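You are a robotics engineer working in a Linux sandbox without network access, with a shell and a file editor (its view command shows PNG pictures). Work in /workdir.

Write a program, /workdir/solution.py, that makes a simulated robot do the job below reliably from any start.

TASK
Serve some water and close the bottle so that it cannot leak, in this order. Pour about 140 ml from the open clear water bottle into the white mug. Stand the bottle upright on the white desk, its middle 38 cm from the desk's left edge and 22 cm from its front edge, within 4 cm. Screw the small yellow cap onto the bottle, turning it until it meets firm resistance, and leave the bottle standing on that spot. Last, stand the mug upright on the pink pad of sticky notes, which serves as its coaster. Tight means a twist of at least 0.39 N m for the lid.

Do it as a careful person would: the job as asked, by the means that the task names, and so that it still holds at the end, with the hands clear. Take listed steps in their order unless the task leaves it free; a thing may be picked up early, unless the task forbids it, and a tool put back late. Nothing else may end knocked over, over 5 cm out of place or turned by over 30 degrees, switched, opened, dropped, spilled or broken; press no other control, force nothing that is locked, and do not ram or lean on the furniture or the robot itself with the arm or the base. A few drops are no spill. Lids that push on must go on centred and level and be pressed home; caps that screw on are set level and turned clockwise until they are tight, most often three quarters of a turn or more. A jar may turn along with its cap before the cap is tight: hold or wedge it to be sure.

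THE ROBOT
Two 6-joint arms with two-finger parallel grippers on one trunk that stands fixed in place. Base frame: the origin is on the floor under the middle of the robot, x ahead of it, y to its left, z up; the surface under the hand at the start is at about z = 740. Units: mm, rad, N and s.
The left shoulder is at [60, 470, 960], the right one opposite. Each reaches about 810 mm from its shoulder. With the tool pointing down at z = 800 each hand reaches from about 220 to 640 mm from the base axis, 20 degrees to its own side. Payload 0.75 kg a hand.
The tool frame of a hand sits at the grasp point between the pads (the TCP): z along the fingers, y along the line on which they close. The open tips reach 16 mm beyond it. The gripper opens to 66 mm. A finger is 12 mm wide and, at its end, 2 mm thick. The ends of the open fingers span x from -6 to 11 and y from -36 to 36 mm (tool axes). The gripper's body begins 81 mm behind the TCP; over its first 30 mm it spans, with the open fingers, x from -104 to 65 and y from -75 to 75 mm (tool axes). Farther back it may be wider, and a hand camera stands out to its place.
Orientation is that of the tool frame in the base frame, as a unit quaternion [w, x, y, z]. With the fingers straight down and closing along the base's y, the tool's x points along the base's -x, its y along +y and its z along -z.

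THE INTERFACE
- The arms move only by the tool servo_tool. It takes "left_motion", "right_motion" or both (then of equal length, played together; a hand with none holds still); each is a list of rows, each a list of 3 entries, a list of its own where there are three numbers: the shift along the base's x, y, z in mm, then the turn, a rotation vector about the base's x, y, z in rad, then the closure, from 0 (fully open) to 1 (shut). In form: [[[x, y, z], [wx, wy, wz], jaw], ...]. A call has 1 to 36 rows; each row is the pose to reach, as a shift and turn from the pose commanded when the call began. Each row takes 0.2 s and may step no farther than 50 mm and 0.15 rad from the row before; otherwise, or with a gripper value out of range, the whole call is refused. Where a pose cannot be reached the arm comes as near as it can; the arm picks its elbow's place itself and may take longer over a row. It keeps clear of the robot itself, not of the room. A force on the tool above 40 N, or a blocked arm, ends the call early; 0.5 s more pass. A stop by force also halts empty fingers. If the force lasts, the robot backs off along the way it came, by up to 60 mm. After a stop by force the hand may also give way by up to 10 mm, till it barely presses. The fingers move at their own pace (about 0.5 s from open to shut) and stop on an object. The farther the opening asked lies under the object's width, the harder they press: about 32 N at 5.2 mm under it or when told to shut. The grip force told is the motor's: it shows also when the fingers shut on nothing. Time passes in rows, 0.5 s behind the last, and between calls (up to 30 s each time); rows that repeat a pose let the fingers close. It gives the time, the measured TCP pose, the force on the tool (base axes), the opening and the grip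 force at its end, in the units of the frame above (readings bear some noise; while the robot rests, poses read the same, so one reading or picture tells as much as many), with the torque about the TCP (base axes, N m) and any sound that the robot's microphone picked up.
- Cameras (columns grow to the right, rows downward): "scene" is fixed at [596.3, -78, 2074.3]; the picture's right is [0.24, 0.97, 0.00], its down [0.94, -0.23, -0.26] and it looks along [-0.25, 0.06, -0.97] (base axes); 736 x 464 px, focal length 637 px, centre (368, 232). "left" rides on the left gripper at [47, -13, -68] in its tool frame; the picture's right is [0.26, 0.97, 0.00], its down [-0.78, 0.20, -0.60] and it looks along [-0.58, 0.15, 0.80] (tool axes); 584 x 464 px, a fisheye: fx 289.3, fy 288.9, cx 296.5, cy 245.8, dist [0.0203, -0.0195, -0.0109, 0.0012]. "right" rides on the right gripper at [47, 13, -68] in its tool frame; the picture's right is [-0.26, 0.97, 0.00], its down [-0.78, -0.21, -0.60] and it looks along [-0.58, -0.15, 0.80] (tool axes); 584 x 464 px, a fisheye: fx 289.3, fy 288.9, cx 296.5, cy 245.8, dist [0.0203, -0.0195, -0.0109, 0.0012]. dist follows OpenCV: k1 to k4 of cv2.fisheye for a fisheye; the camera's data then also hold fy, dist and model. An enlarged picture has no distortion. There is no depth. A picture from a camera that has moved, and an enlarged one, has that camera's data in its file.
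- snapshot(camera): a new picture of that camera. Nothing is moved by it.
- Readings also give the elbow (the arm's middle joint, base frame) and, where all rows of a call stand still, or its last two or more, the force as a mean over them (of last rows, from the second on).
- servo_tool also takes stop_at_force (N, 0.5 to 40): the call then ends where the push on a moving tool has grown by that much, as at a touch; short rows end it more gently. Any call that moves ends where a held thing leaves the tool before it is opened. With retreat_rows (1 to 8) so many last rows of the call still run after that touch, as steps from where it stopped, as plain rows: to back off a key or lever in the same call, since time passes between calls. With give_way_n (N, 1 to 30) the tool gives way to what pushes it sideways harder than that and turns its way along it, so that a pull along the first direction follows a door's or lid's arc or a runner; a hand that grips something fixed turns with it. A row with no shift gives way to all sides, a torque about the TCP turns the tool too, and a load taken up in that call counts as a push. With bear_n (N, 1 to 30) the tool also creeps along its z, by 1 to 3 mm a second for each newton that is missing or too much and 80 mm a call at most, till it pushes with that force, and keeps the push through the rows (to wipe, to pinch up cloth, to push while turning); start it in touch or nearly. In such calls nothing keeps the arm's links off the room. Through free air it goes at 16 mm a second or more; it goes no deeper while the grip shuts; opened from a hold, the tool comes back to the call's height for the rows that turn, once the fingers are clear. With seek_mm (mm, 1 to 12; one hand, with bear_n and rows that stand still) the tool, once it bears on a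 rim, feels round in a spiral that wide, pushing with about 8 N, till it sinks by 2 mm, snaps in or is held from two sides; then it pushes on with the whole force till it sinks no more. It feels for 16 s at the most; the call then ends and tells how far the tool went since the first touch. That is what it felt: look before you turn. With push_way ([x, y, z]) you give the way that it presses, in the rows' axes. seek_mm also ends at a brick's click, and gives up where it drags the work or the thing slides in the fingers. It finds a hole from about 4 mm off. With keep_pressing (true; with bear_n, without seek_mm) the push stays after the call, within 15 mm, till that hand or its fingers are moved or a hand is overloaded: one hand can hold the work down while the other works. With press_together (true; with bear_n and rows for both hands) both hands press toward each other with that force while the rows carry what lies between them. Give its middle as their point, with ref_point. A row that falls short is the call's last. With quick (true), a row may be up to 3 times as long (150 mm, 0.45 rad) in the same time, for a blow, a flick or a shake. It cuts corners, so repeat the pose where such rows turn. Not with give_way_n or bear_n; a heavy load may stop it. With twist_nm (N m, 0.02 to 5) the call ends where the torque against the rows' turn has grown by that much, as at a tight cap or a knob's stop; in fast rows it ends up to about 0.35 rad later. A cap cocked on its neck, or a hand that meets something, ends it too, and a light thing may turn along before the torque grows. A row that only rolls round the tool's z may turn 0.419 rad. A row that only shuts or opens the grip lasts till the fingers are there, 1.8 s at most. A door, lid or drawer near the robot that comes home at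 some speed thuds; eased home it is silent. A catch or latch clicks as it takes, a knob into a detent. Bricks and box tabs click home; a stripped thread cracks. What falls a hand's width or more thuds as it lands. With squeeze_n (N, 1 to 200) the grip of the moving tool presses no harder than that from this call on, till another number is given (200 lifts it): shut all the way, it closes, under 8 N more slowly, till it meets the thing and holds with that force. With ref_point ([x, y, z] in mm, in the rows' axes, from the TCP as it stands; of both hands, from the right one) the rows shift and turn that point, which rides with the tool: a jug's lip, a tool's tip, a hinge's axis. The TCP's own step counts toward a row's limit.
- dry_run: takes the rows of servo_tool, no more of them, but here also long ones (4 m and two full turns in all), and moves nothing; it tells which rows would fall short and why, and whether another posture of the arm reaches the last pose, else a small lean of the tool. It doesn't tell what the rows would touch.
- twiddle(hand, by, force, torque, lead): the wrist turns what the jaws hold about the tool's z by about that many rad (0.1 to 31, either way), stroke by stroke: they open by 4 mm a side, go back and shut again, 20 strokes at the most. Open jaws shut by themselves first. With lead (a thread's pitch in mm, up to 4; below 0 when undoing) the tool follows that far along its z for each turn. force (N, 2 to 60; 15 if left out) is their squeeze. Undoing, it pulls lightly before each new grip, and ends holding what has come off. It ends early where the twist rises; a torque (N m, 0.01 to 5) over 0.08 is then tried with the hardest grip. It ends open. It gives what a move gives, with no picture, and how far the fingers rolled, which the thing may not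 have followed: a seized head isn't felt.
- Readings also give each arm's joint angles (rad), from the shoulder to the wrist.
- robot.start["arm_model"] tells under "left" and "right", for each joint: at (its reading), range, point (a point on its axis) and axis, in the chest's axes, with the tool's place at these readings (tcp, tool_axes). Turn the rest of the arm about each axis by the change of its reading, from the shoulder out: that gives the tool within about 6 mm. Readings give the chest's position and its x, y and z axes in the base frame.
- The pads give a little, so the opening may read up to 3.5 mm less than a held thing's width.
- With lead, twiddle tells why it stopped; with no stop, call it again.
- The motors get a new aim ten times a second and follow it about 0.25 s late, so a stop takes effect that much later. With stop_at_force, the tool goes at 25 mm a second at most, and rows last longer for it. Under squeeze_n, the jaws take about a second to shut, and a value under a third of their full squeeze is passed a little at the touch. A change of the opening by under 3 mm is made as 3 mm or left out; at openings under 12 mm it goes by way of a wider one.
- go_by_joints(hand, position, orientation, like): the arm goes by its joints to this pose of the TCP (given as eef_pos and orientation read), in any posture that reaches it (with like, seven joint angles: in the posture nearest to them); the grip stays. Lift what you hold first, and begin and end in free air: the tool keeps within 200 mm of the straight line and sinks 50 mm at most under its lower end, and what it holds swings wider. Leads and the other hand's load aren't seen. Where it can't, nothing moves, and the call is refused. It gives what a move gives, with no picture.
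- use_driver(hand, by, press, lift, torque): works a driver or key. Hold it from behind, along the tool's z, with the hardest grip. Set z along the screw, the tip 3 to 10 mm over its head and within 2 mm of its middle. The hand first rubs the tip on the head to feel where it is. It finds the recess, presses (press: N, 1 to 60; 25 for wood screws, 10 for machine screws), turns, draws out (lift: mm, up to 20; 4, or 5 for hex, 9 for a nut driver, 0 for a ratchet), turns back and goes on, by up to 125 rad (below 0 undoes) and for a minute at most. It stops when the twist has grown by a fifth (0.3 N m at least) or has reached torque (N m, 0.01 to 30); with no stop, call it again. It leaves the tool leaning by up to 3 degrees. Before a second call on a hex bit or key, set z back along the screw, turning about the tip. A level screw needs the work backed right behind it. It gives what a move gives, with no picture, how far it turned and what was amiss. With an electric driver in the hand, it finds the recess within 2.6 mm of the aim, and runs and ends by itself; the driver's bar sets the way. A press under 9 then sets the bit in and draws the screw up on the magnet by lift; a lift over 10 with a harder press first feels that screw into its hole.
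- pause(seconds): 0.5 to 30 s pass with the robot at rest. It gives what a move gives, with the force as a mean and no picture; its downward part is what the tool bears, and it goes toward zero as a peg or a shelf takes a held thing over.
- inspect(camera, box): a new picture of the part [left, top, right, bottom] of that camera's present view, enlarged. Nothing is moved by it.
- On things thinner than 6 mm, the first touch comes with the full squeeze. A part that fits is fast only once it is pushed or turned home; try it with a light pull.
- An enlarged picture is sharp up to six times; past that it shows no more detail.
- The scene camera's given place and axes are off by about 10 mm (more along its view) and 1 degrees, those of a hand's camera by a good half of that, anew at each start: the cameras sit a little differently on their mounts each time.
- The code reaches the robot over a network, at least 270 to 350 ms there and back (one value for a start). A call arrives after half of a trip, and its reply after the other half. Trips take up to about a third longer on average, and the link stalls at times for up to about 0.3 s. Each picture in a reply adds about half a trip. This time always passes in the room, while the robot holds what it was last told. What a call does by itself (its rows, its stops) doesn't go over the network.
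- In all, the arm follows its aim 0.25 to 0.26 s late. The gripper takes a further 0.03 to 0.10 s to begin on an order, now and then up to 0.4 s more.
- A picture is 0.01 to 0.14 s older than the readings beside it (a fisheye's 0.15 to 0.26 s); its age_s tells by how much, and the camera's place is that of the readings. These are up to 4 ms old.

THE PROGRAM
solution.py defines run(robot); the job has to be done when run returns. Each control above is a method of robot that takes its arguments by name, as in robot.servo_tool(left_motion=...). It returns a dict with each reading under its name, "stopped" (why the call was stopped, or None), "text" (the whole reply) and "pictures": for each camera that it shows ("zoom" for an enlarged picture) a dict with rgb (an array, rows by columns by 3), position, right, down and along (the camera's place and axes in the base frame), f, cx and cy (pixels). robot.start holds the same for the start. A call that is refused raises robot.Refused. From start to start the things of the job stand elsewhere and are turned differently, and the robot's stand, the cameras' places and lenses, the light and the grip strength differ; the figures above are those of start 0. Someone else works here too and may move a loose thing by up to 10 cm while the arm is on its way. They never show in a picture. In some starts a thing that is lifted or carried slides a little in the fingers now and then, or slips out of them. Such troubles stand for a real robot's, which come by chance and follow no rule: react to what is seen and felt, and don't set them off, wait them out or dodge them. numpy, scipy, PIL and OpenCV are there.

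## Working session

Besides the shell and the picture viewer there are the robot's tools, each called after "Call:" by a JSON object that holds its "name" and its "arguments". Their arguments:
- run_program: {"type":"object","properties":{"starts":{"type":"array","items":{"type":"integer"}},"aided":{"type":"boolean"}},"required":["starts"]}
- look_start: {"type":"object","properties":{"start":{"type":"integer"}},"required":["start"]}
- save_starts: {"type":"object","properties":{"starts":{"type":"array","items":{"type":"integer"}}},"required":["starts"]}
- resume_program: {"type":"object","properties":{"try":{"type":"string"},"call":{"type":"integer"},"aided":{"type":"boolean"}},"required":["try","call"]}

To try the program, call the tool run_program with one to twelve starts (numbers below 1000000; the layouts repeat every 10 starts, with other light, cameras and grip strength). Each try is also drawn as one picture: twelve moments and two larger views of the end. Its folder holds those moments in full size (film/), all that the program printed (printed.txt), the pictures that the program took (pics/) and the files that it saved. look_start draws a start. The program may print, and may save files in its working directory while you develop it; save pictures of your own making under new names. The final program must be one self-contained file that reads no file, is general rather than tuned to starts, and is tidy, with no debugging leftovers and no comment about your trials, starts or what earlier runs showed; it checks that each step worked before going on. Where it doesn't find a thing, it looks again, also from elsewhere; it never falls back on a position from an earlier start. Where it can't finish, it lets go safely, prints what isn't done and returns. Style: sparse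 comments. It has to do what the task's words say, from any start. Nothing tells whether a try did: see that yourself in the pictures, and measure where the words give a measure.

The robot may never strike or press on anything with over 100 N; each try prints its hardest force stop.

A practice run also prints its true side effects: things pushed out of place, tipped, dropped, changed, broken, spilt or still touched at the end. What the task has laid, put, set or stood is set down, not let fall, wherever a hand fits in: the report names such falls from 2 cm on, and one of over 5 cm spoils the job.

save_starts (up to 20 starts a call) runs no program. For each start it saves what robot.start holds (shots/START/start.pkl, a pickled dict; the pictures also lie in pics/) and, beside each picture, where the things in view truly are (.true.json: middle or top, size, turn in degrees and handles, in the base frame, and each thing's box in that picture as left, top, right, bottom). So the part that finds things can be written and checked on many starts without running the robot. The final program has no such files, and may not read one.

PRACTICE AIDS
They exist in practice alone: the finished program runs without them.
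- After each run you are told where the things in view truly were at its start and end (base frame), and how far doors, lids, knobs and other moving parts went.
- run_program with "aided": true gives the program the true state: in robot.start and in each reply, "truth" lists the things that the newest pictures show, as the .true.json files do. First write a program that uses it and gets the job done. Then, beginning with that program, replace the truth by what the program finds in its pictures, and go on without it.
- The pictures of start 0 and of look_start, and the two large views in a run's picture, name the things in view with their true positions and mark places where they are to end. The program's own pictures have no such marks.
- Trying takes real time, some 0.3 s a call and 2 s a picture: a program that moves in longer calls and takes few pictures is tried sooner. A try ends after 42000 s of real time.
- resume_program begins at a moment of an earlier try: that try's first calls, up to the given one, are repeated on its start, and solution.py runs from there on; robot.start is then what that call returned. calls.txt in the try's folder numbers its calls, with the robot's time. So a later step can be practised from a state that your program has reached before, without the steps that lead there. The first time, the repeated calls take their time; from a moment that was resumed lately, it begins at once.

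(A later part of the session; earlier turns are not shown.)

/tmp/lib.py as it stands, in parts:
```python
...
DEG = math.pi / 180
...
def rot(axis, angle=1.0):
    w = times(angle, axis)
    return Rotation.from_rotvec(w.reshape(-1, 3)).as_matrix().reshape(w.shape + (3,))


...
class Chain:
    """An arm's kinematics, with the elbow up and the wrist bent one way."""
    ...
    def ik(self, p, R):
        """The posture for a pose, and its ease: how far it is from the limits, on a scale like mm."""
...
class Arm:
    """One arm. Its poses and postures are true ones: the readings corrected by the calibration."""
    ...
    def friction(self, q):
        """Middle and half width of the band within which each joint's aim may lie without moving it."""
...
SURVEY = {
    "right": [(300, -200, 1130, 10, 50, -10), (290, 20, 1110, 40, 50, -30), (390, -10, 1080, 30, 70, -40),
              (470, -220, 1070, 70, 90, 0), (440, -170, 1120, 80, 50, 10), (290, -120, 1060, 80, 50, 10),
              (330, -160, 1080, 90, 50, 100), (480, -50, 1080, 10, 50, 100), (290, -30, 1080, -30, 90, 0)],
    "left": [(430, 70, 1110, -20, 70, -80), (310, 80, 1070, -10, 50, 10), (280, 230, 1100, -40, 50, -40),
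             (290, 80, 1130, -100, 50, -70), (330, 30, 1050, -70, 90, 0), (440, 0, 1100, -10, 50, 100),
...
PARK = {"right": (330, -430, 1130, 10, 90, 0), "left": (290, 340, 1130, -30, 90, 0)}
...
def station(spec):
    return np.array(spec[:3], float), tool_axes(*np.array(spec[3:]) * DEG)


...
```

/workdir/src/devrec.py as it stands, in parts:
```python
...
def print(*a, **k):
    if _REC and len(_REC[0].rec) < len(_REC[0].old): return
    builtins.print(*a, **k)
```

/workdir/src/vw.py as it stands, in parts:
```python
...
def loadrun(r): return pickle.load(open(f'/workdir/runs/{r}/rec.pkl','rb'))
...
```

View /tmp/a.png

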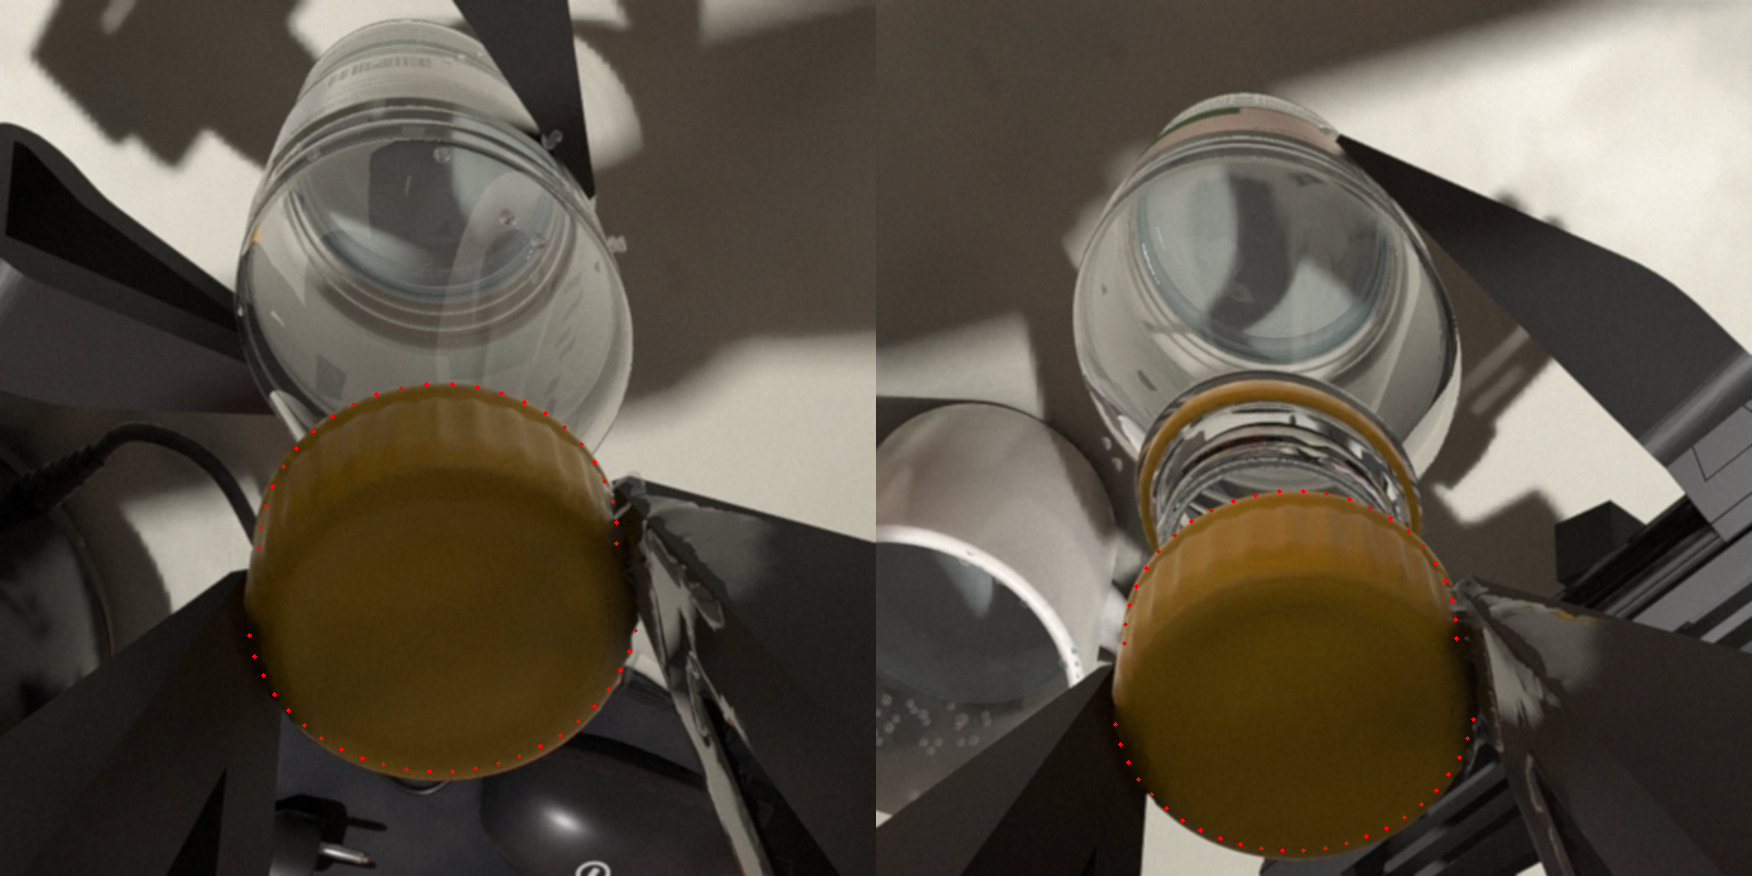

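```bash
cd /workdir && cat > /tmp/f9.py <<'E'
import sys; sys.path.insert(0,'/workdir/src')
from vw import *
for s in range(10,21):
    d=loadrun(f'019_start{s}' if s<20 else '020_start20'); out=[]
    for side in ('right','left'):
        ch=Chain(d['start'],side); Q=[];k=0
        snaps=[(n,r) for n,(c,kw,r) in enumerate(d['rec']) if c=='snapshot' and kw['camera']==side][:9]
        prev=ch.ik(*station(PARK[side]))[0]; E=[];W=[]
        for (n,r),spec in zip(snaps,SURVEY[side]):
            last=[x[2] for x in d['rec'][:n+1] if side+'_eef_pos' in x[2]][-1]
            w,x,y,z=last[side+'_orientation']; q=ch.ik(np.array(last[side+'_eef_pos']),Rotation.from_quat([x,y,z,w]).as_matrix())[0]
            g=ch.ik(*station(spec))[0]; E.append((q-g)/DEG); W.append(np.sign(g-prev)); prev=g
        E=np.array(E);W=np.array(W)
        co=np.array([np.linalg.lstsq(np.c_[W[:,j],np.ones(9)],E[:,j],rcond=None)[0] for j in range(6)])
        res=(E-W*co[:,0]-co[:,1]).std(0)
        print(s,side[0],'over',co[:,0],'bias',co[:,1],'res',res)
E
python3 /tmp/f9.py
```

```text
10 r over [ 0.14 -0.33 -0.34  0.14  0.01  0.03] bias [-0.29 -0.32 -0.88  0.53  0.74 -0.47] res [0.39 0.31 0.37 0.83 0.79 0.68]
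10 l over [-0.03  0.06  0.5  -0.18 -0.36 -0.09] bias [-0.31 -0.21 -1.58  0.71  1.13 -0.58] res [0.33 0.52 1.54 1.   1.4  1.17]
11 r over [0.17 0.01 0.09 0.21 0.32 0.16] bias [-0.12 -0.23 -0.82  0.3   0.47 -0.23] res [0.3  0.4  0.59 0.84 0.58 0.51]
11 l over [ 0.11 -0.17  0.51 -0.07 -0.34 -0.24] bias [-0.38  0.23 -1.79  0.7   1.19 -0.79] res [0.37 1.02 1.63 1.05 1.35 1.04]
12 r over [0.14 0.02 0.09 0.27 0.29 0.2 ] bias [-0.09 -0.21 -0.59  0.19  0.24 -0.16] res [0.26 0.28 0.52 0.74 0.5  0.39]
12 l over [ 0.03  0.08  0.82 -0.22 -0.22 -0.09] bias [-0.41  0.02 -2.44  0.73  1.84 -0.85] res [0.44 0.67 1.97 1.14 1.64 1.44]
13 r over [0.23 0.07 0.06 0.4  0.19 0.19] bias [-0.24 -0.46 -0.44  0.39  0.32 -0.32] res [0.33 0.29 0.45 0.9  0.58 0.4 ]
13 l over [ 0.09  0.06  0.76 -0.19 -0.17 -0.08] bias [-0.29 -0.08 -2.07  0.61  1.52 -0.67] res [0.38 0.57 1.67 0.98 1.35 1.14]
14 r over [ 0.02  0.44  1.   -0.12  0.79  0.27] bias [ 0.22  0.11 -1.26 -0.47  0.61  0.33] res [0.23 0.89 1.66 0.6  1.33 0.75]
14 l over [-0.   -0.14  0.19 -0.1  -0.31 -0.05] bias [-0.14 -0.25 -1.27  0.41  0.84 -0.32] res [0.31 0.47 1.31 0.86 1.15 0.89]
15 r over [0.26 0.09 0.   0.45 0.25 0.27] bias [-0.25 -0.09 -1.4   0.42  0.92 -0.31] res [0.34 0.44 0.78 0.94 0.73 0.6 ]
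15 l over [ 0.01 -0.    0.3  -0.2  -0.17 -0.03] bias [-0.28 -0.17 -1.51  0.55  1.3  -0.51] res [0.36 0.62 1.42 1.01 1.27 1.1 ]
16 r over [ 0.17 -0.14 -0.29  0.2  -0.19  0.12] bias [-0.21 -0.55 -0.19  0.37  0.37 -0.32] res [0.31 0.28 0.28 0.79 0.58 0.55]
16 l over [ 0.01  0.01  0.78 -0.2  -0.31 -0.14] bias [-0.35 -0.08 -2.35  0.74  1.8  -0.85] res [0.44 0.66 2.23 1.18 1.77 1.47]
17 r over [ 0.2  -0.11 -0.23  0.29  0.19  0.06] bias [-0.3  -0.08 -1.44  0.62  0.98 -0.47] res [0.42 0.51 0.87 1.01 0.9  0.82]
17 l over [ 0.07 -0.08  0.36 -0.15 -0.12 -0.16] bias [-0.43 -0.1  -1.7   0.75  1.29 -0.76] res [0.4  0.39 1.68 1.   1.49 1.19]
18 r over [ 0.14  0.41  0.9  -0.12  0.78  0.19] bias [ 0.19  0.1  -1.2  -0.42  0.58  0.28] res [0.27 0.9  1.73 0.62 1.44 0.87]
18 l over [ 0.07 -0.1   0.58 -0.2  -0.4  -0.07] bias [-0.25  0.15 -1.45  0.47  0.82 -0.53] res [0.31 0.8  1.39 0.9  1.1  0.98]
19 r over [ 0.04  0.42  0.98 -0.19  0.54  0.14] bias [ 0.25 -0.04 -1.   -0.53  0.64  0.43] res [0.33 0.99 1.87 0.71 1.51 0.79]
19 l over [ 0.04 -0.15  0.39 -0.2  -0.33 -0.04] bias [-0.16  0.02 -1.29  0.32  0.9  -0.37] res [0.28 0.93 1.32 0.83 1.16 0.98]
20 r over [ 0.   -0.11  0.06  0.04  0.24  0.05] bias [ 0.06  0.18 -0.25 -0.07  0.15  0.11] res [0.09 0.27 0.43 0.14 0.16 0.16]
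20 l over [-0.16 -0.13 -0.   -0.2   0.03 -0.09] bias [ 0.12 -0.14  0.23 -0.07 -0.26  0.07] res [0.16 0.47 0.8  0.23 0.36 0.33]
```

```bash
cd /workdir && cat > /tmp/f10.py <<'E'
import sys; sys.path.insert(0,'/workdir/src')
from vw import *
def told(r,side):
    w,x,y,z=r[side+'_orientation']; return np.array(r[side+'_eef_pos'],float),Rotation.from_quat([x,y,z,w]).as_matrix()
def series(d,side):
    a=Arm.__new__(Arm); a.chain=ch=Chain(d['start'],side); a.load=0
    aim=told(d['start'],side); out=[]; qprev=ch.ik(*aim)[0]
    for n,(c,kw,r) in enumerate(d['rec']):
        if c=='go_by_joints' and kw['hand']==side:
            w,x,y,z=kw['orientation']; aim=np.array(kw['position']),Rotation.from_quat([x,y,z,w]).as_matrix()
        if c!='servo_tool' or side+'_motion' not in kw: continue
        rows=kw[side+'_motion']; P=np.array([aim[0]]+[aim[0]+x[0] for x in rows]); R=np.array([aim[1]]+[rot(np.array(x[1]))@aim[1] for x in rows])
        A=ch.ik(P,R)[0]; aim=told(r,side) if r['stopped'] else (P[-1],R[-1]); q=ch.ik(*told(r,side))[0]
        step=np.diff(A,axis=0); way=np.zeros(6)
        for s in step: way=np.where(np.abs(s)>0.01*DEG,np.sign(s),way)
        held=r[side+'_grip_force']>5; w=r[side+'_grip_width']
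        a.load=0 if not held else (0.3 if w>45 and side=='right' else 0.42 if w<12 else 0)
        mid,half=a.friction(q)
        out.append(dict(n=n+1,q=q,dq=q-qprev,way=way,lead=A[-1]-q,mid=mid,half=half,held=held,stopped=r['stopped'],rows=len(rows))); qprev=q
    return out
if __name__=='__main__':
  for run in sys.argv[1:]:
    d=loadrun(run)
    for side in ('right','left'):
        print(run,side)
        for o in series(d,side):
            m=(o['lead']-o['mid']-o['way']*o['half'])/DEG
            print(o['n'],o['rows'],int(o['held']),' '.join(f"{'+' if w>0 else '-' if w<0 else ' '}{abs(dq)/DEG:5.1f}:{x:5.2f} |" for w,dq,x in zip(o['way'],o['dq'],m)))
E
python3 /tmp/f10.py 021_start20 | awk 'NR<125'
```

```text
021_start20 right
3 12 0 - 32.8: 0.46 | - 23.6: 0.59 | + 11.9: 0.61 |    0.6:-0.61 | + 10.5:-0.73 | - 42.4: 0.20 |
5 19 0 + 57.4: 0.06 | -  0.6:-0.06 | + 11.0:-0.12 | - 34.5: 0.06 | - 31.8: 0.13 | + 51.7: 0.07 |
7 11 0 +  6.9:-0.14 | + 29.9: 0.10 | - 31.6: 0.02 | + 11.0: 0.10 | -  9.8: 0.02 | - 42.7:-0.26 |
9 11 0 - 14.7:-0.00 | + 21.1: 0.04 | - 35.1: 0.40 | + 14.0:-0.10 | + 29.5:-0.39 | - 21.2:-0.06 |
11 10 0 - 26.0:-0.13 | -  7.2:-0.89 | + 12.7: 1.12 | +  9.1:-0.09 | + 12.8:-0.69 | - 24.6:-0.10 |
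13 10 0 -  5.5:-0.10 | - 19.9:-0.23 | + 29.1: 0.00 | + 33.0: 0.24 | - 32.6: 0.31 | -  9.8:-0.05 |
15 10 0 + 21.1: 0.07 | - 17.2: 0.05 | + 31.8:-0.25 | -  5.4: 0.28 | - 22.9:-0.09 | + 12.9:-0.41 |
17 22 0 - 13.1:-0.02 | +  3.3:-0.03 | -  7.6: 0.04 | +  8.6: 0.18 | + 15.9:-0.18 | + 69.0:-0.26 |
19 18 0 + 19.8:-0.16 | + 35.0:-0.06 | - 48.7: 0.26 | - 64.6:-0.01 | +  4.8:-0.28 | +113.5:-0.03 |
21 17 0 +  8.8:-0.16 | +  4.7:-0.35 | - 17.3: 0.87 | + 28.5:-0.15 | + 41.2:-0.43 | - 54.9: 0.14 |
23 18 0 - 54.0:-0.13 | - 48.1:-0.40 | + 56.5:-0.10 | -  0.3: 0.28 | -  8.2: 0.39 | - 93.8:-0.01 |
46 27 0 + 39.6:-0.21 | + 27.8: 0.16 | + 19.9:-0.50 | -137.3:-0.54 | - 78.6:-0.30 | +145.5: 0.18 |
48 7 0 -  3.9:-0.03 | + 18.9: 0.09 | - 24.0:-0.09 | +  0.4:-0.64 | -  5.9:-0.03 | -  2.9: 0.55 |
50 3 0    0.1:-0.09 | +  0.2:-0.02 | -  0.4: 0.23 | -  0.2:-0.25 |    0.4: 0.09 | +  0.1: 0.28 |
51 5 0 +  0.0: 0.20 | +  5.6:-0.07 | +  1.9:-0.19 | - 11.9: 1.41 | +  6.3:-0.32 | + 12.7:-1.29 |
52 10 0 +  0.2:-0.01 | + 13.2: 0.34 | -  2.1:-0.31 | -  8.1: 0.31 | + 10.0:-0.26 | +  9.7:-0.35 |
53 2 0    0.1: 0.12 |    0.2: 1.31 |    0.2:-0.62 | +  0.5:-0.06 | -  0.1:-0.52 | -  0.5: 0.10 |
54 6 1    0.1: 0.18 |    0.0: 1.70 |    0.2:-0.35 |    0.1: 0.26 |    0.4:-0.80 |    0.0:-0.13 |
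55 4 1    0.1: 0.09 | -  3.3:-0.21 | +  1.2:-0.06 | +  1.9:-0.42 | -  1.8:-0.33 | -  2.0: 0.23 |
56 15 1 +  4.2:-0.16 | - 23.6:-0.37 | + 22.3:-0.30 | + 18.3:-0.49 | +  3.4:-0.59 | - 12.8: 0.36 |
60 11 1 +  7.3:-0.01 | + 16.1:-0.15 | -  7.9: 0.02 | + 11.3:-0.13 | + 18.4:-0.49 | - 44.6:-0.34 |
61 2 1    0.1: 0.10 | -  0.0:-0.15 |    0.3:-0.23 | -  0.0:-0.09 | -  0.7: 0.24 | -  0.3:-0.01 |
62 1 1 +  0.1: 0.15 | +  0.5: 0.35 | -  0.3:-0.08 | +  0.5:-0.19 | +  1.8:-0.05 | -  3.7:-0.40 |
64 1 1 +  0.6: 0.12 | +  1.3: 0.09 | -  2.3: 0.15 | +  1.5:-0.30 | +  1.2:-0.40 | -  5.8:-0.24 |
66 1 1 +  0.7: 0.19 | +  0.6: 0.21 | -  1.2: 0.01 | +  0.8:-0.02 | +  0.6: 0.08 | -  4.7:-0.42 |
68 1 1 +  0.9:-0.04 | +  0.7:-0.03 | -  0.8: 0.07 | +  1.2:-0.51 | +  1.7:-0.39 | -  4.5:-0.04 |
70 1 1 +  0.3: 0.13 | +  0.7: 0.01 | -  1.3: 0.03 | +  0.1:-0.02 | +  0.7:-0.25 | -  3.7:-0.50 |
72 1 1 +  0.3: 0.09 | +  0.5: 0.06 | -  0.3: 0.08 | -  0.0:-0.07 | +  1.1:-0.25 | -  3.1:-0.42 |
74 1 1 -  0.7: 0.02 | +  0.5: 0.07 | +  0.9:-0.23 | -  1.4:-0.10 | +  1.2:-0.43 | -  1.9:-0.18 |
76 1 1 -  0.5:-0.01 | +  0.4:-0.03 | +  0.4:-0.17 | -  1.0:-0.12 | +  0.9:-0.49 | -  1.1:-0.47 |
78 1 1 -  0.1: 0.01 | +  0.3:-0.04 | -  0.2:-0.02 | -  0.2:-0.25 | +  0.4:-0.35 | -  1.9:-0.18 |
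80 1 1 +  0.1:-0.12 | +  0.3:-0.17 | -  0.1:-0.01 | -  0.5: 0.03 | +  0.7:-0.56 | -  1.1:-0.51 |
82 1 1    0.0: 0.05 | +  0.2:-0.22 | -  0.1: 0.05 | -  0.4: 0.27 | +  0.6:-0.74 | -  1.0:-0.76 |
84 1 1 +  0.0:-0.12 | +  0.3:-0.38 | -  0.3: 0.26 | -  0.1: 0.23 | +  0.4:-0.80 | -  1.3:-0.60 |
86 1 1 +  0.1:-0.12 | +  0.0:-0.20 | -  0.0: 0.09 | -  0.1: 0.27 | +  0.2:-0.70 | -  1.2:-0.45 |
88 1 1 +  0.0:-0.07 | +  0.1:-0.15 | -  0.0: 0.03 | -  0.4: 0.52 | +  0.2:-0.56 | -  0.9:-0.55 |
90 1 1 -  0.1: 0.06 | +  0.1:-0.12 | +  0.2:-0.20 | -  0.0: 0.39 | +  0.3:-0.59 | -  1.3:-0.11 |
92 1 1 +  0.1:-0.01 | +  0.0:-0.02 | -  0.0:-0.31 | -  0.2: 0.19 | +  0.1:-0.42 | -  1.1: 0.04 |
94 1 1 -  0.2: 0.02 | +  0.0:-0.02 | +  0.3:-0.51 | -  0.2: 0.07 | +  0.5:-0.66 | -  0.4:-0.31 |
96 1 1 +  0.1: 0.01 | +  0.1: 0.22 | -  0.1:-0.64 | +  0.1:-0.03 | +  0.1:-0.52 | -  0.9:-0.45 |
98 1 1 +  0.3:-0.14 | +  0.1: 0.14 | +  0.3:-0.31 | -  0.1:-0.15 | +  0.4:-0.58 | -  1.3:-0.06 |
100 1 1 -  0.2: 0.06 | +  0.0: 0.18 | -  0.0:-0.37 | -  0.4: 0.13 | +  0.2:-0.53 | -  0.7:-0.27 |
102 1 1 -  0.0: 0.03 | -  0.0: 0.10 | +  0.1:-0.35 | -  0.1: 0.03 | +  0.2:-0.46 | -  1.3: 0.15 |
104 1 1 +  0.1: 0.02 | -  0.0: 0.02 | -  0.2:-0.20 | -  0.2: 0.21 | +  0.3:-0.58 | -  1.0: 0.13 |
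106 1 1 +  0.0: 0.02 | -  0.1:-0.03 | +  0.1:-0.31 | -  0.5: 0.65 | +  0.2:-0.61 | -  0.2:-0.38 |
108 1 1 -  0.1: 0.12 | -  0.1:-0.03 |    0.0: 0.17 | -  0.1: 0.67 | +  0.1:-0.67 | -  0.7:-0.15 |
110 1 1 +  0.2:-0.05 |    0.0:-1.26 | -  0.6: 0.17 | +  1.0:-0.24 | +  0.1:-0.70 | -  0.8: 0.45 |
112 1 1 +  0.0:-0.02 | -  0.0:-0.03 |    0.0:-0.30 |    0.0: 0.03 | +  0.0:-0.64 | -  0.0: 0.30 |
114 4 1 -  0.2: 0.08 | -  0.6:-0.08 | +  0.8:-0.24 | +  1.5:-0.11 | -  4.0:-0.18 | + 12.8: 0.10 |
117 16 1 -  9.8: 0.01 | - 24.2:-0.09 | + 11.4:-0.20 | -  9.8: 0.06 | - 30.9:-0.57 | + 73.5: 0.06 |
119 14 1 + 14.8:-0.06 | +  7.5: 0.17 | +  6.1:-0.25 | + 11.3: 0.07 | + 18.7:-0.53 | +  4.7:-0.24 |
120 4 1 -  0.1: 0.03 | +  1.5: 0.07 | -  0.4: 0.07 | -  1.2: 0.44 | +  0.8:-0.65 | +  1.4:-0.31 |
121 3 1    0.1:-0.03 | +  1.5: 0.05 | -  0.3: 0.17 | -  0.9: 0.56 | +  0.7:-0.70 | +  1.4:-0.36 |
122 3 1    0.0:-0.04 | +  1.4: 0.09 | -  0.1: 0.01 | -  0.7: 0.47 | +  0.7:-0.67 | +  1.3:-0.33 |
123 3 1    0.1: 0.05 | +  1.4: 0.15 | -  0.3: 0.00 | -  0.7: 0.44 | +  0.7:-0.71 | +  1.3:-0.42 |
124 3 1    0.0: 0.01 | +  1.7:-0.02 | -  0.5: 0.19 | -  0.0:-0.19 | +  0.8:-0.85 | +  0.7: 0.03 |
125 3 1    0.1: 0.13 | +  0.9: 0.62 | -  0.5: 0.37 | -  1.0: 0.23 | +  1.1:-1.27 | +  0.3: 0.82 |
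126 2 1 -  0.0: 0.22 | -  0.0: 1.48 | +  0.0:-0.43 | +  0.1:-0.01 | +  0.1:-0.80 | -  0.2: 0.04 |
127 3 0    0.0: 0.02 |    0.0:-0.01 |    0.0:-0.02 |    0.0: 0.12 |    0.0:-0.08 |    0.0:-0.23 |
128 14 0 +  5.3:-0.22 | - 27.0:-0.03 | -  5.7:-0.14 | + 19.0: 0.04 | -  6.6:-0.17 | - 25.3:-0.22 |
130 29 0 - 12.6: 0.20 | +  3.3:-0.03 | + 17.9:-0.83 | +107.2:-0.24 | + 13.7:-0.10 | -151.1: 0.22 |
132 6 0 +  0.1: 0.24 | + 10.0: 0.31 | +  6.0:-0.18 | -  0.1:-0.15 | - 15.9:-0.20 | +  0.3: 0.06 |
133 16 0    0.3: 0.12 |    0.4: 0.97 |    0.2: 0.08 |    0.6: 0.25 |    0.4:-0.12 | +110.1:-0.21 |
135 25 0    0.1:-0.01 |    0.2: 0.79 |    0.0: 0.10 |    0.2: 0.05 |    0.2: 0.12 | -180.5: 0.28 |
137 13 0 -  0.3:-0.05 | -  0.3:-0.02 | -  0.3: 0.02 | +  0.1: 0.11 | +  0.6:-0.25 | + 70.3: 0.01 |
138 3 0    0.4: 0.15 | +  1.8: 0.30 | +  1.0:-0.52 | +  0.2:-0.07 | -  3.0: 0.25 |    0.1: 0.20 |
139 2 0    0.0: 0.19 |    0.3: 1.05 |    0.1: 0.01 | +  1.2:-0.28 | -  0.4:-0.10 | -  0.9: 0.27 |
140 4 0 +  0.5:-0.08 | +  4.4: 0.11 | -  0.1:-0.04 | -  1.3: 0.07 | -  4.3: 0.08 | +  0.9:-0.07 |
141 6 1    0.1: 0.05 |    0.1: 1.10 |    0.1:-0.44 |    0.0:-0.10 |    0.4: 0.20 |    0.1: 0.12 |
142 4 1    0.1:-0.01 | -  3.3:-0.13 | -  0.2: 0.01 |    0.2: 0.06 | +  3.8:-0.17 |    0.1:-0.02 |
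143 22 1 - 46.6: 0.25 | - 43.2: 0.17 | - 14.6:-0.13 | +  0.3:-0.09 | + 57.9: 0.00 | + 17.9: 0.19 |
152 16 1 + 39.2: 0.14 | + 47.6:-0.11 | - 44.0: 0.49 | -  0.1: 0.15 | -  8.7: 0.14 | +  1.8: 0.02 |
153 6 1 +  0.2:-0.10 | +  4.1: 0.40 | -  0.9:-0.39 |    0.0: 0.03 | +  0.2: 0.31 |    0.1: 0.18 |
154 13 1    0.1: 0.00 |    0.6: 1.01 |    0.4:-0.49 |    0.1: 0.12 |    0.3: 0.33 | + 89.6: 0.23 |
156 25 1    0.0:-0.03 |    0.1: 0.95 |    0.1:-0.35 |    0.1: 0.17 |    0.2: 0.13 | -179.5:-0.31 |
158 14 1 -  0.9: 0.13 | -  0.9: 0.11 | +  2.6:-0.45 | +  0.3:-0.08 | -  1.8: 0.26 | - 75.8: 0.02 |
159 3 1 +  0.2:-0.05 | +  0.0: 0.10 | +  1.4:-1.14 | -  0.1: 0.02 | -  1.3: 0.91 |    0.2:-0.09 |
160 2 1    0.0: 0.18 |    0.1: 1.20 |    0.2:-0.48 | -  0.0:-0.06 | -  0.4: 0.29 | +  0.2:-0.10 |
161 2 1    0.0: 0.17 |    0.1: 1.12 |    0.1:-0.38 | +  0.1:-0.25 | +  0.4: 0.16 | -  0.0: 0.27 |
162 2 1    0.1: 0.08 |    0.1: 1.26 |    0.2:-0.60 | -  0.2: 0.09 | +  0.2: 0.51 |    0.0: 0.01 |
163 2 1    0.0: 0.09 |    0.1: 1.21 |    0.1:-0.51 | -  0.1:-0.02 | +  0.1: 0.42 |    0.0: 0.01 |
164 6 1 -  0.1:-0.04 |    0.3: 1.51 | +  1.2: 0.02 | +  0.2: 0.09 | -  1.0:-0.09 | +  0.1: 0.31 |
165 6 1    0.0:-0.28 |    0.1: 1.60 |    0.2: 0.36 |    0.1: 0.39 |    0.3:-0.09 |    0.5: 0.06 |
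166 16 1 +  0.1:-0.34 | +  0.6:-0.31 | -  1.0: 0.77 | +  0.2: 0.03 | +  0.8:-0.44 | + 59.2: 0.24 |
167 15 1    0.0:-0.12 |    0.1: 0.80 |    0.0: 0.37 |    0.0: 0.18 |    0.0:-0.26 | + 60.2: 0.01 |
168 15 1    0.1:-0.01 |    0.0: 0.84 |    0.2: 0.27 |    0.2: 0.36 |    0.4: 0.01 | + 59.8: 0.21 |
169 15 1    0.2: 0.21 |    0.2: 1.05 |    0.5:-0.17 |    0.0: 0.40 |    0.3: 0.21 | + 59.9: 0.33 |
170 15 1    0.1: 0.06 |    0.0: 1.03 |    0.0:-0.04 |    0.1: 0.46 |    0.2:-0.04 | + 14.4:45.95 |
171 1 1 +  0.0: 0.06 | -  0.1:-0.10 | +  0.0: 0.36 | +  0.1: 0.21 | -  0.1:-0.31 | +  1.2: 2.83 |
172 1 1    0.0: 0.23 |    0.2:-1.06 |    0.4: 0.44 |    0.1: 0.27 |    0.4:-0.24 | +  3.6: 3.24 |
173 1 1    0.1: 0.16 |    0.1:-1.00 |    0.1: 0.34 |    0.1: 0.35 |    0.0:-0.24 | +  3.9: 3.31 |
174 1 1    0.1: 0.03 |    0.1:-0.89 |    0.1: 0.29 |    0.1: 0.44 |    0.1:-0.33 | +  3.9: 3.39 |
175 1 1    0.2:-0.16 |    0.1:-0.95 |    0.1: 0.44 |    0.1: 0.55 |    0.2:-0.57 | +  3.8: 3.61 |
176 2 1 +  0.0:-0.25 | +  0.0:-1.17 | -  0.0: 0.49 | -  0.1: 0.28 | +  0.0:-0.23 | -  0.5: 0.73 |
177 3 0    0.0:-0.05 |    0.1: 0.11 |    0.2:-0.18 |    0.3: 0.40 |    0.3: 0.32 |    0.7: 1.17 |
178 3 0    0.0:-0.04 | +  0.0: 0.21 | -  6.0: 1.47 |    0.0: 0.38 | +  5.1:-0.73 |    0.3: 1.48 |
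179 17 0 - 40.0: 1.00 | - 49.9:-0.92 | + 41.0: 2.98 | +  2.4:-1.70 | + 10.3:-2.39 | -107.0: 2.21 |
021_start20 left
1 11 0 - 31.1: 0.82 | - 27.2: 0.42 | + 20.5: 0.95 | +  1.5:-1.39 | +  5.7:-1.06 | - 60.5: 0.40 |
24 17 0 + 22.4:-0.09 | + 47.4: 1.00 | - 54.7:-1.84 | - 11.4:-0.10 | - 10.1: 1.13 | +109.9:-0.39 |
26 15 0 + 20.3: 0.13 | - 24.7: 0.08 | + 51.7:-0.18 | - 27.6: 0.06 | - 26.3: 0.33 | - 48.0: 0.08 |
28 13 0 - 18.4:-0.59 | - 36.5: 0.34 | + 29.9:-0.32 | + 27.2: 0.48 | - 15.3:-0.01 | -  4.7:-0.50 |
30 12 0 -  6.6:-0.08 | + 32.5:-0.41 | - 36.4: 0.58 | + 43.5: 0.15 | + 19.8:-0.15 | - 44.0:-0.11 |
32 14 0 + 12.2:-0.11 | + 35.3: 0.42 | - 47.1:-0.73 | - 33.1: 0.10 | + 34.7: 0.52 | - 23.7:-0.03 |
34 14 0 +  1.9: 0.05 | -  0.9: 1.61 | +  2.0: 0.12 | - 29.7:-0.37 | - 25.7:-0.00 | - 40.5: 0.24 |
36 17 0 - 39.1:-0.35 | - 34.9:-0.03 | + 58.8: 0.22 | + 66.5: 0.56 | - 15.2: 0.03 | - 76.8:-0.60 |
38 11 0 + 28.3: 0.19 | - 19.0: 0.39 | + 21.0:-0.61 | - 26.8:-0.34 | - 22.9: 0.31 | + 63.5: 0.52 |
40 12 0 - 31.5:-0.11 | + 21.0: 0.05 | - 28.9:-0.29 | + 23.7:-0.13 | + 23.7: 0.31 | + 36.3:-0.07 |
42 9 0 + 11.7:-0.43 | - 21.7: 0.25 | +  9.3:-0.74 | - 33.7: 0.11 | + 35.9: 0.45 | + 28.9:-0.38 |
43 16 0 + 18.6:-0.15 | + 46.9:-0.11 | - 25.1: 0.68 | +  3.5:-0.07 | - 22.4:-0.30 | -  7.7:-0.13 |
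45 16 0 - 20.8: 0.27 | - 46.5:-0.05 | + 24.8:-0.38 | -  0.0: 0.15 | + 22.1: 0.34 | +  9.4: 0.18 |
57 16 0 + 17.4:-0.41 | + 47.1: 0.05 | - 25.6: 0.24 |    0.3: 0.23 | - 22.1: 0.19 | - 32.7:-0.36 |
118 16 0 - 17.0:-0.09 | - 47.2: 0.00 | + 25.2: 0.02 | -  0.3: 0.11 | + 22.6:-0.21 | + 33.0:-0.11 |
144 18 0 + 52.6:-0.25 | + 50.4:-0.00 | - 16.6: 0.60 | - 82.2:-0.59 | - 36.4:-0.40 | +107.5: 0.58 |
146 7 0 - 10.3:-0.02 | + 10.9: 0.22 | - 12.3:-0.36 | -  2.8: 0.35 | -  9.6:-0.01 | -  2.8:-0.26 |
148 3 0    0.1:-0.13 | +  0.4:-0.05 | -  0.7: 0.15 | +  0.5:-0.10 |    0.0:-0.32 | -  0.4: 0.02 |
149 4 0 +  0.0: 0.04 | +  3.9:-0.14 | +  1.5: 0.27 | -  3.5:-0.15 | -  0.5: 0.16 | +  6.2: 0.30 |
150 9 0    0.2: 0.04 | +  9.8:-0.08 | -  1.0: 0.09 | -  6.0: 0.12 | +  0.5:-0.18 | + 11.0:-0.30 |
151 6 1    0.0: 0.09 |    0.2: 0.97 |    0.4:-0.05 |    0.0:-0.13 |    0.0: 0.10 |    0.2: 0.13 |
180 3 0    0.1:-0.01 |    0.2: 0.74 |    0.2: 0.18 |    0.1:-0.07 |    0.4:-0.31 |    0.2:-0.02 |
181 14 0 +  4.4:-0.26 | - 19.7:-0.18 | -  4.9: 1.47 | + 10.3:-0.35 | +  4.8:-0.75 | - 16.1: 0.49 |
182 34 0 - 36.8: 0.06 | -  3.7: 0.46 | - 11.6: 1.40 | +105.0: 0.03 | +  1.5:-0.85 | -150.1:-1.20 |
184 6 0    0.1:-0.02 | +  3.8: 0.18 | +  9.4: 0.33 | +  3.7:-0.72 | - 11.3:-0.45 | -  6.5:-0.24 |
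```

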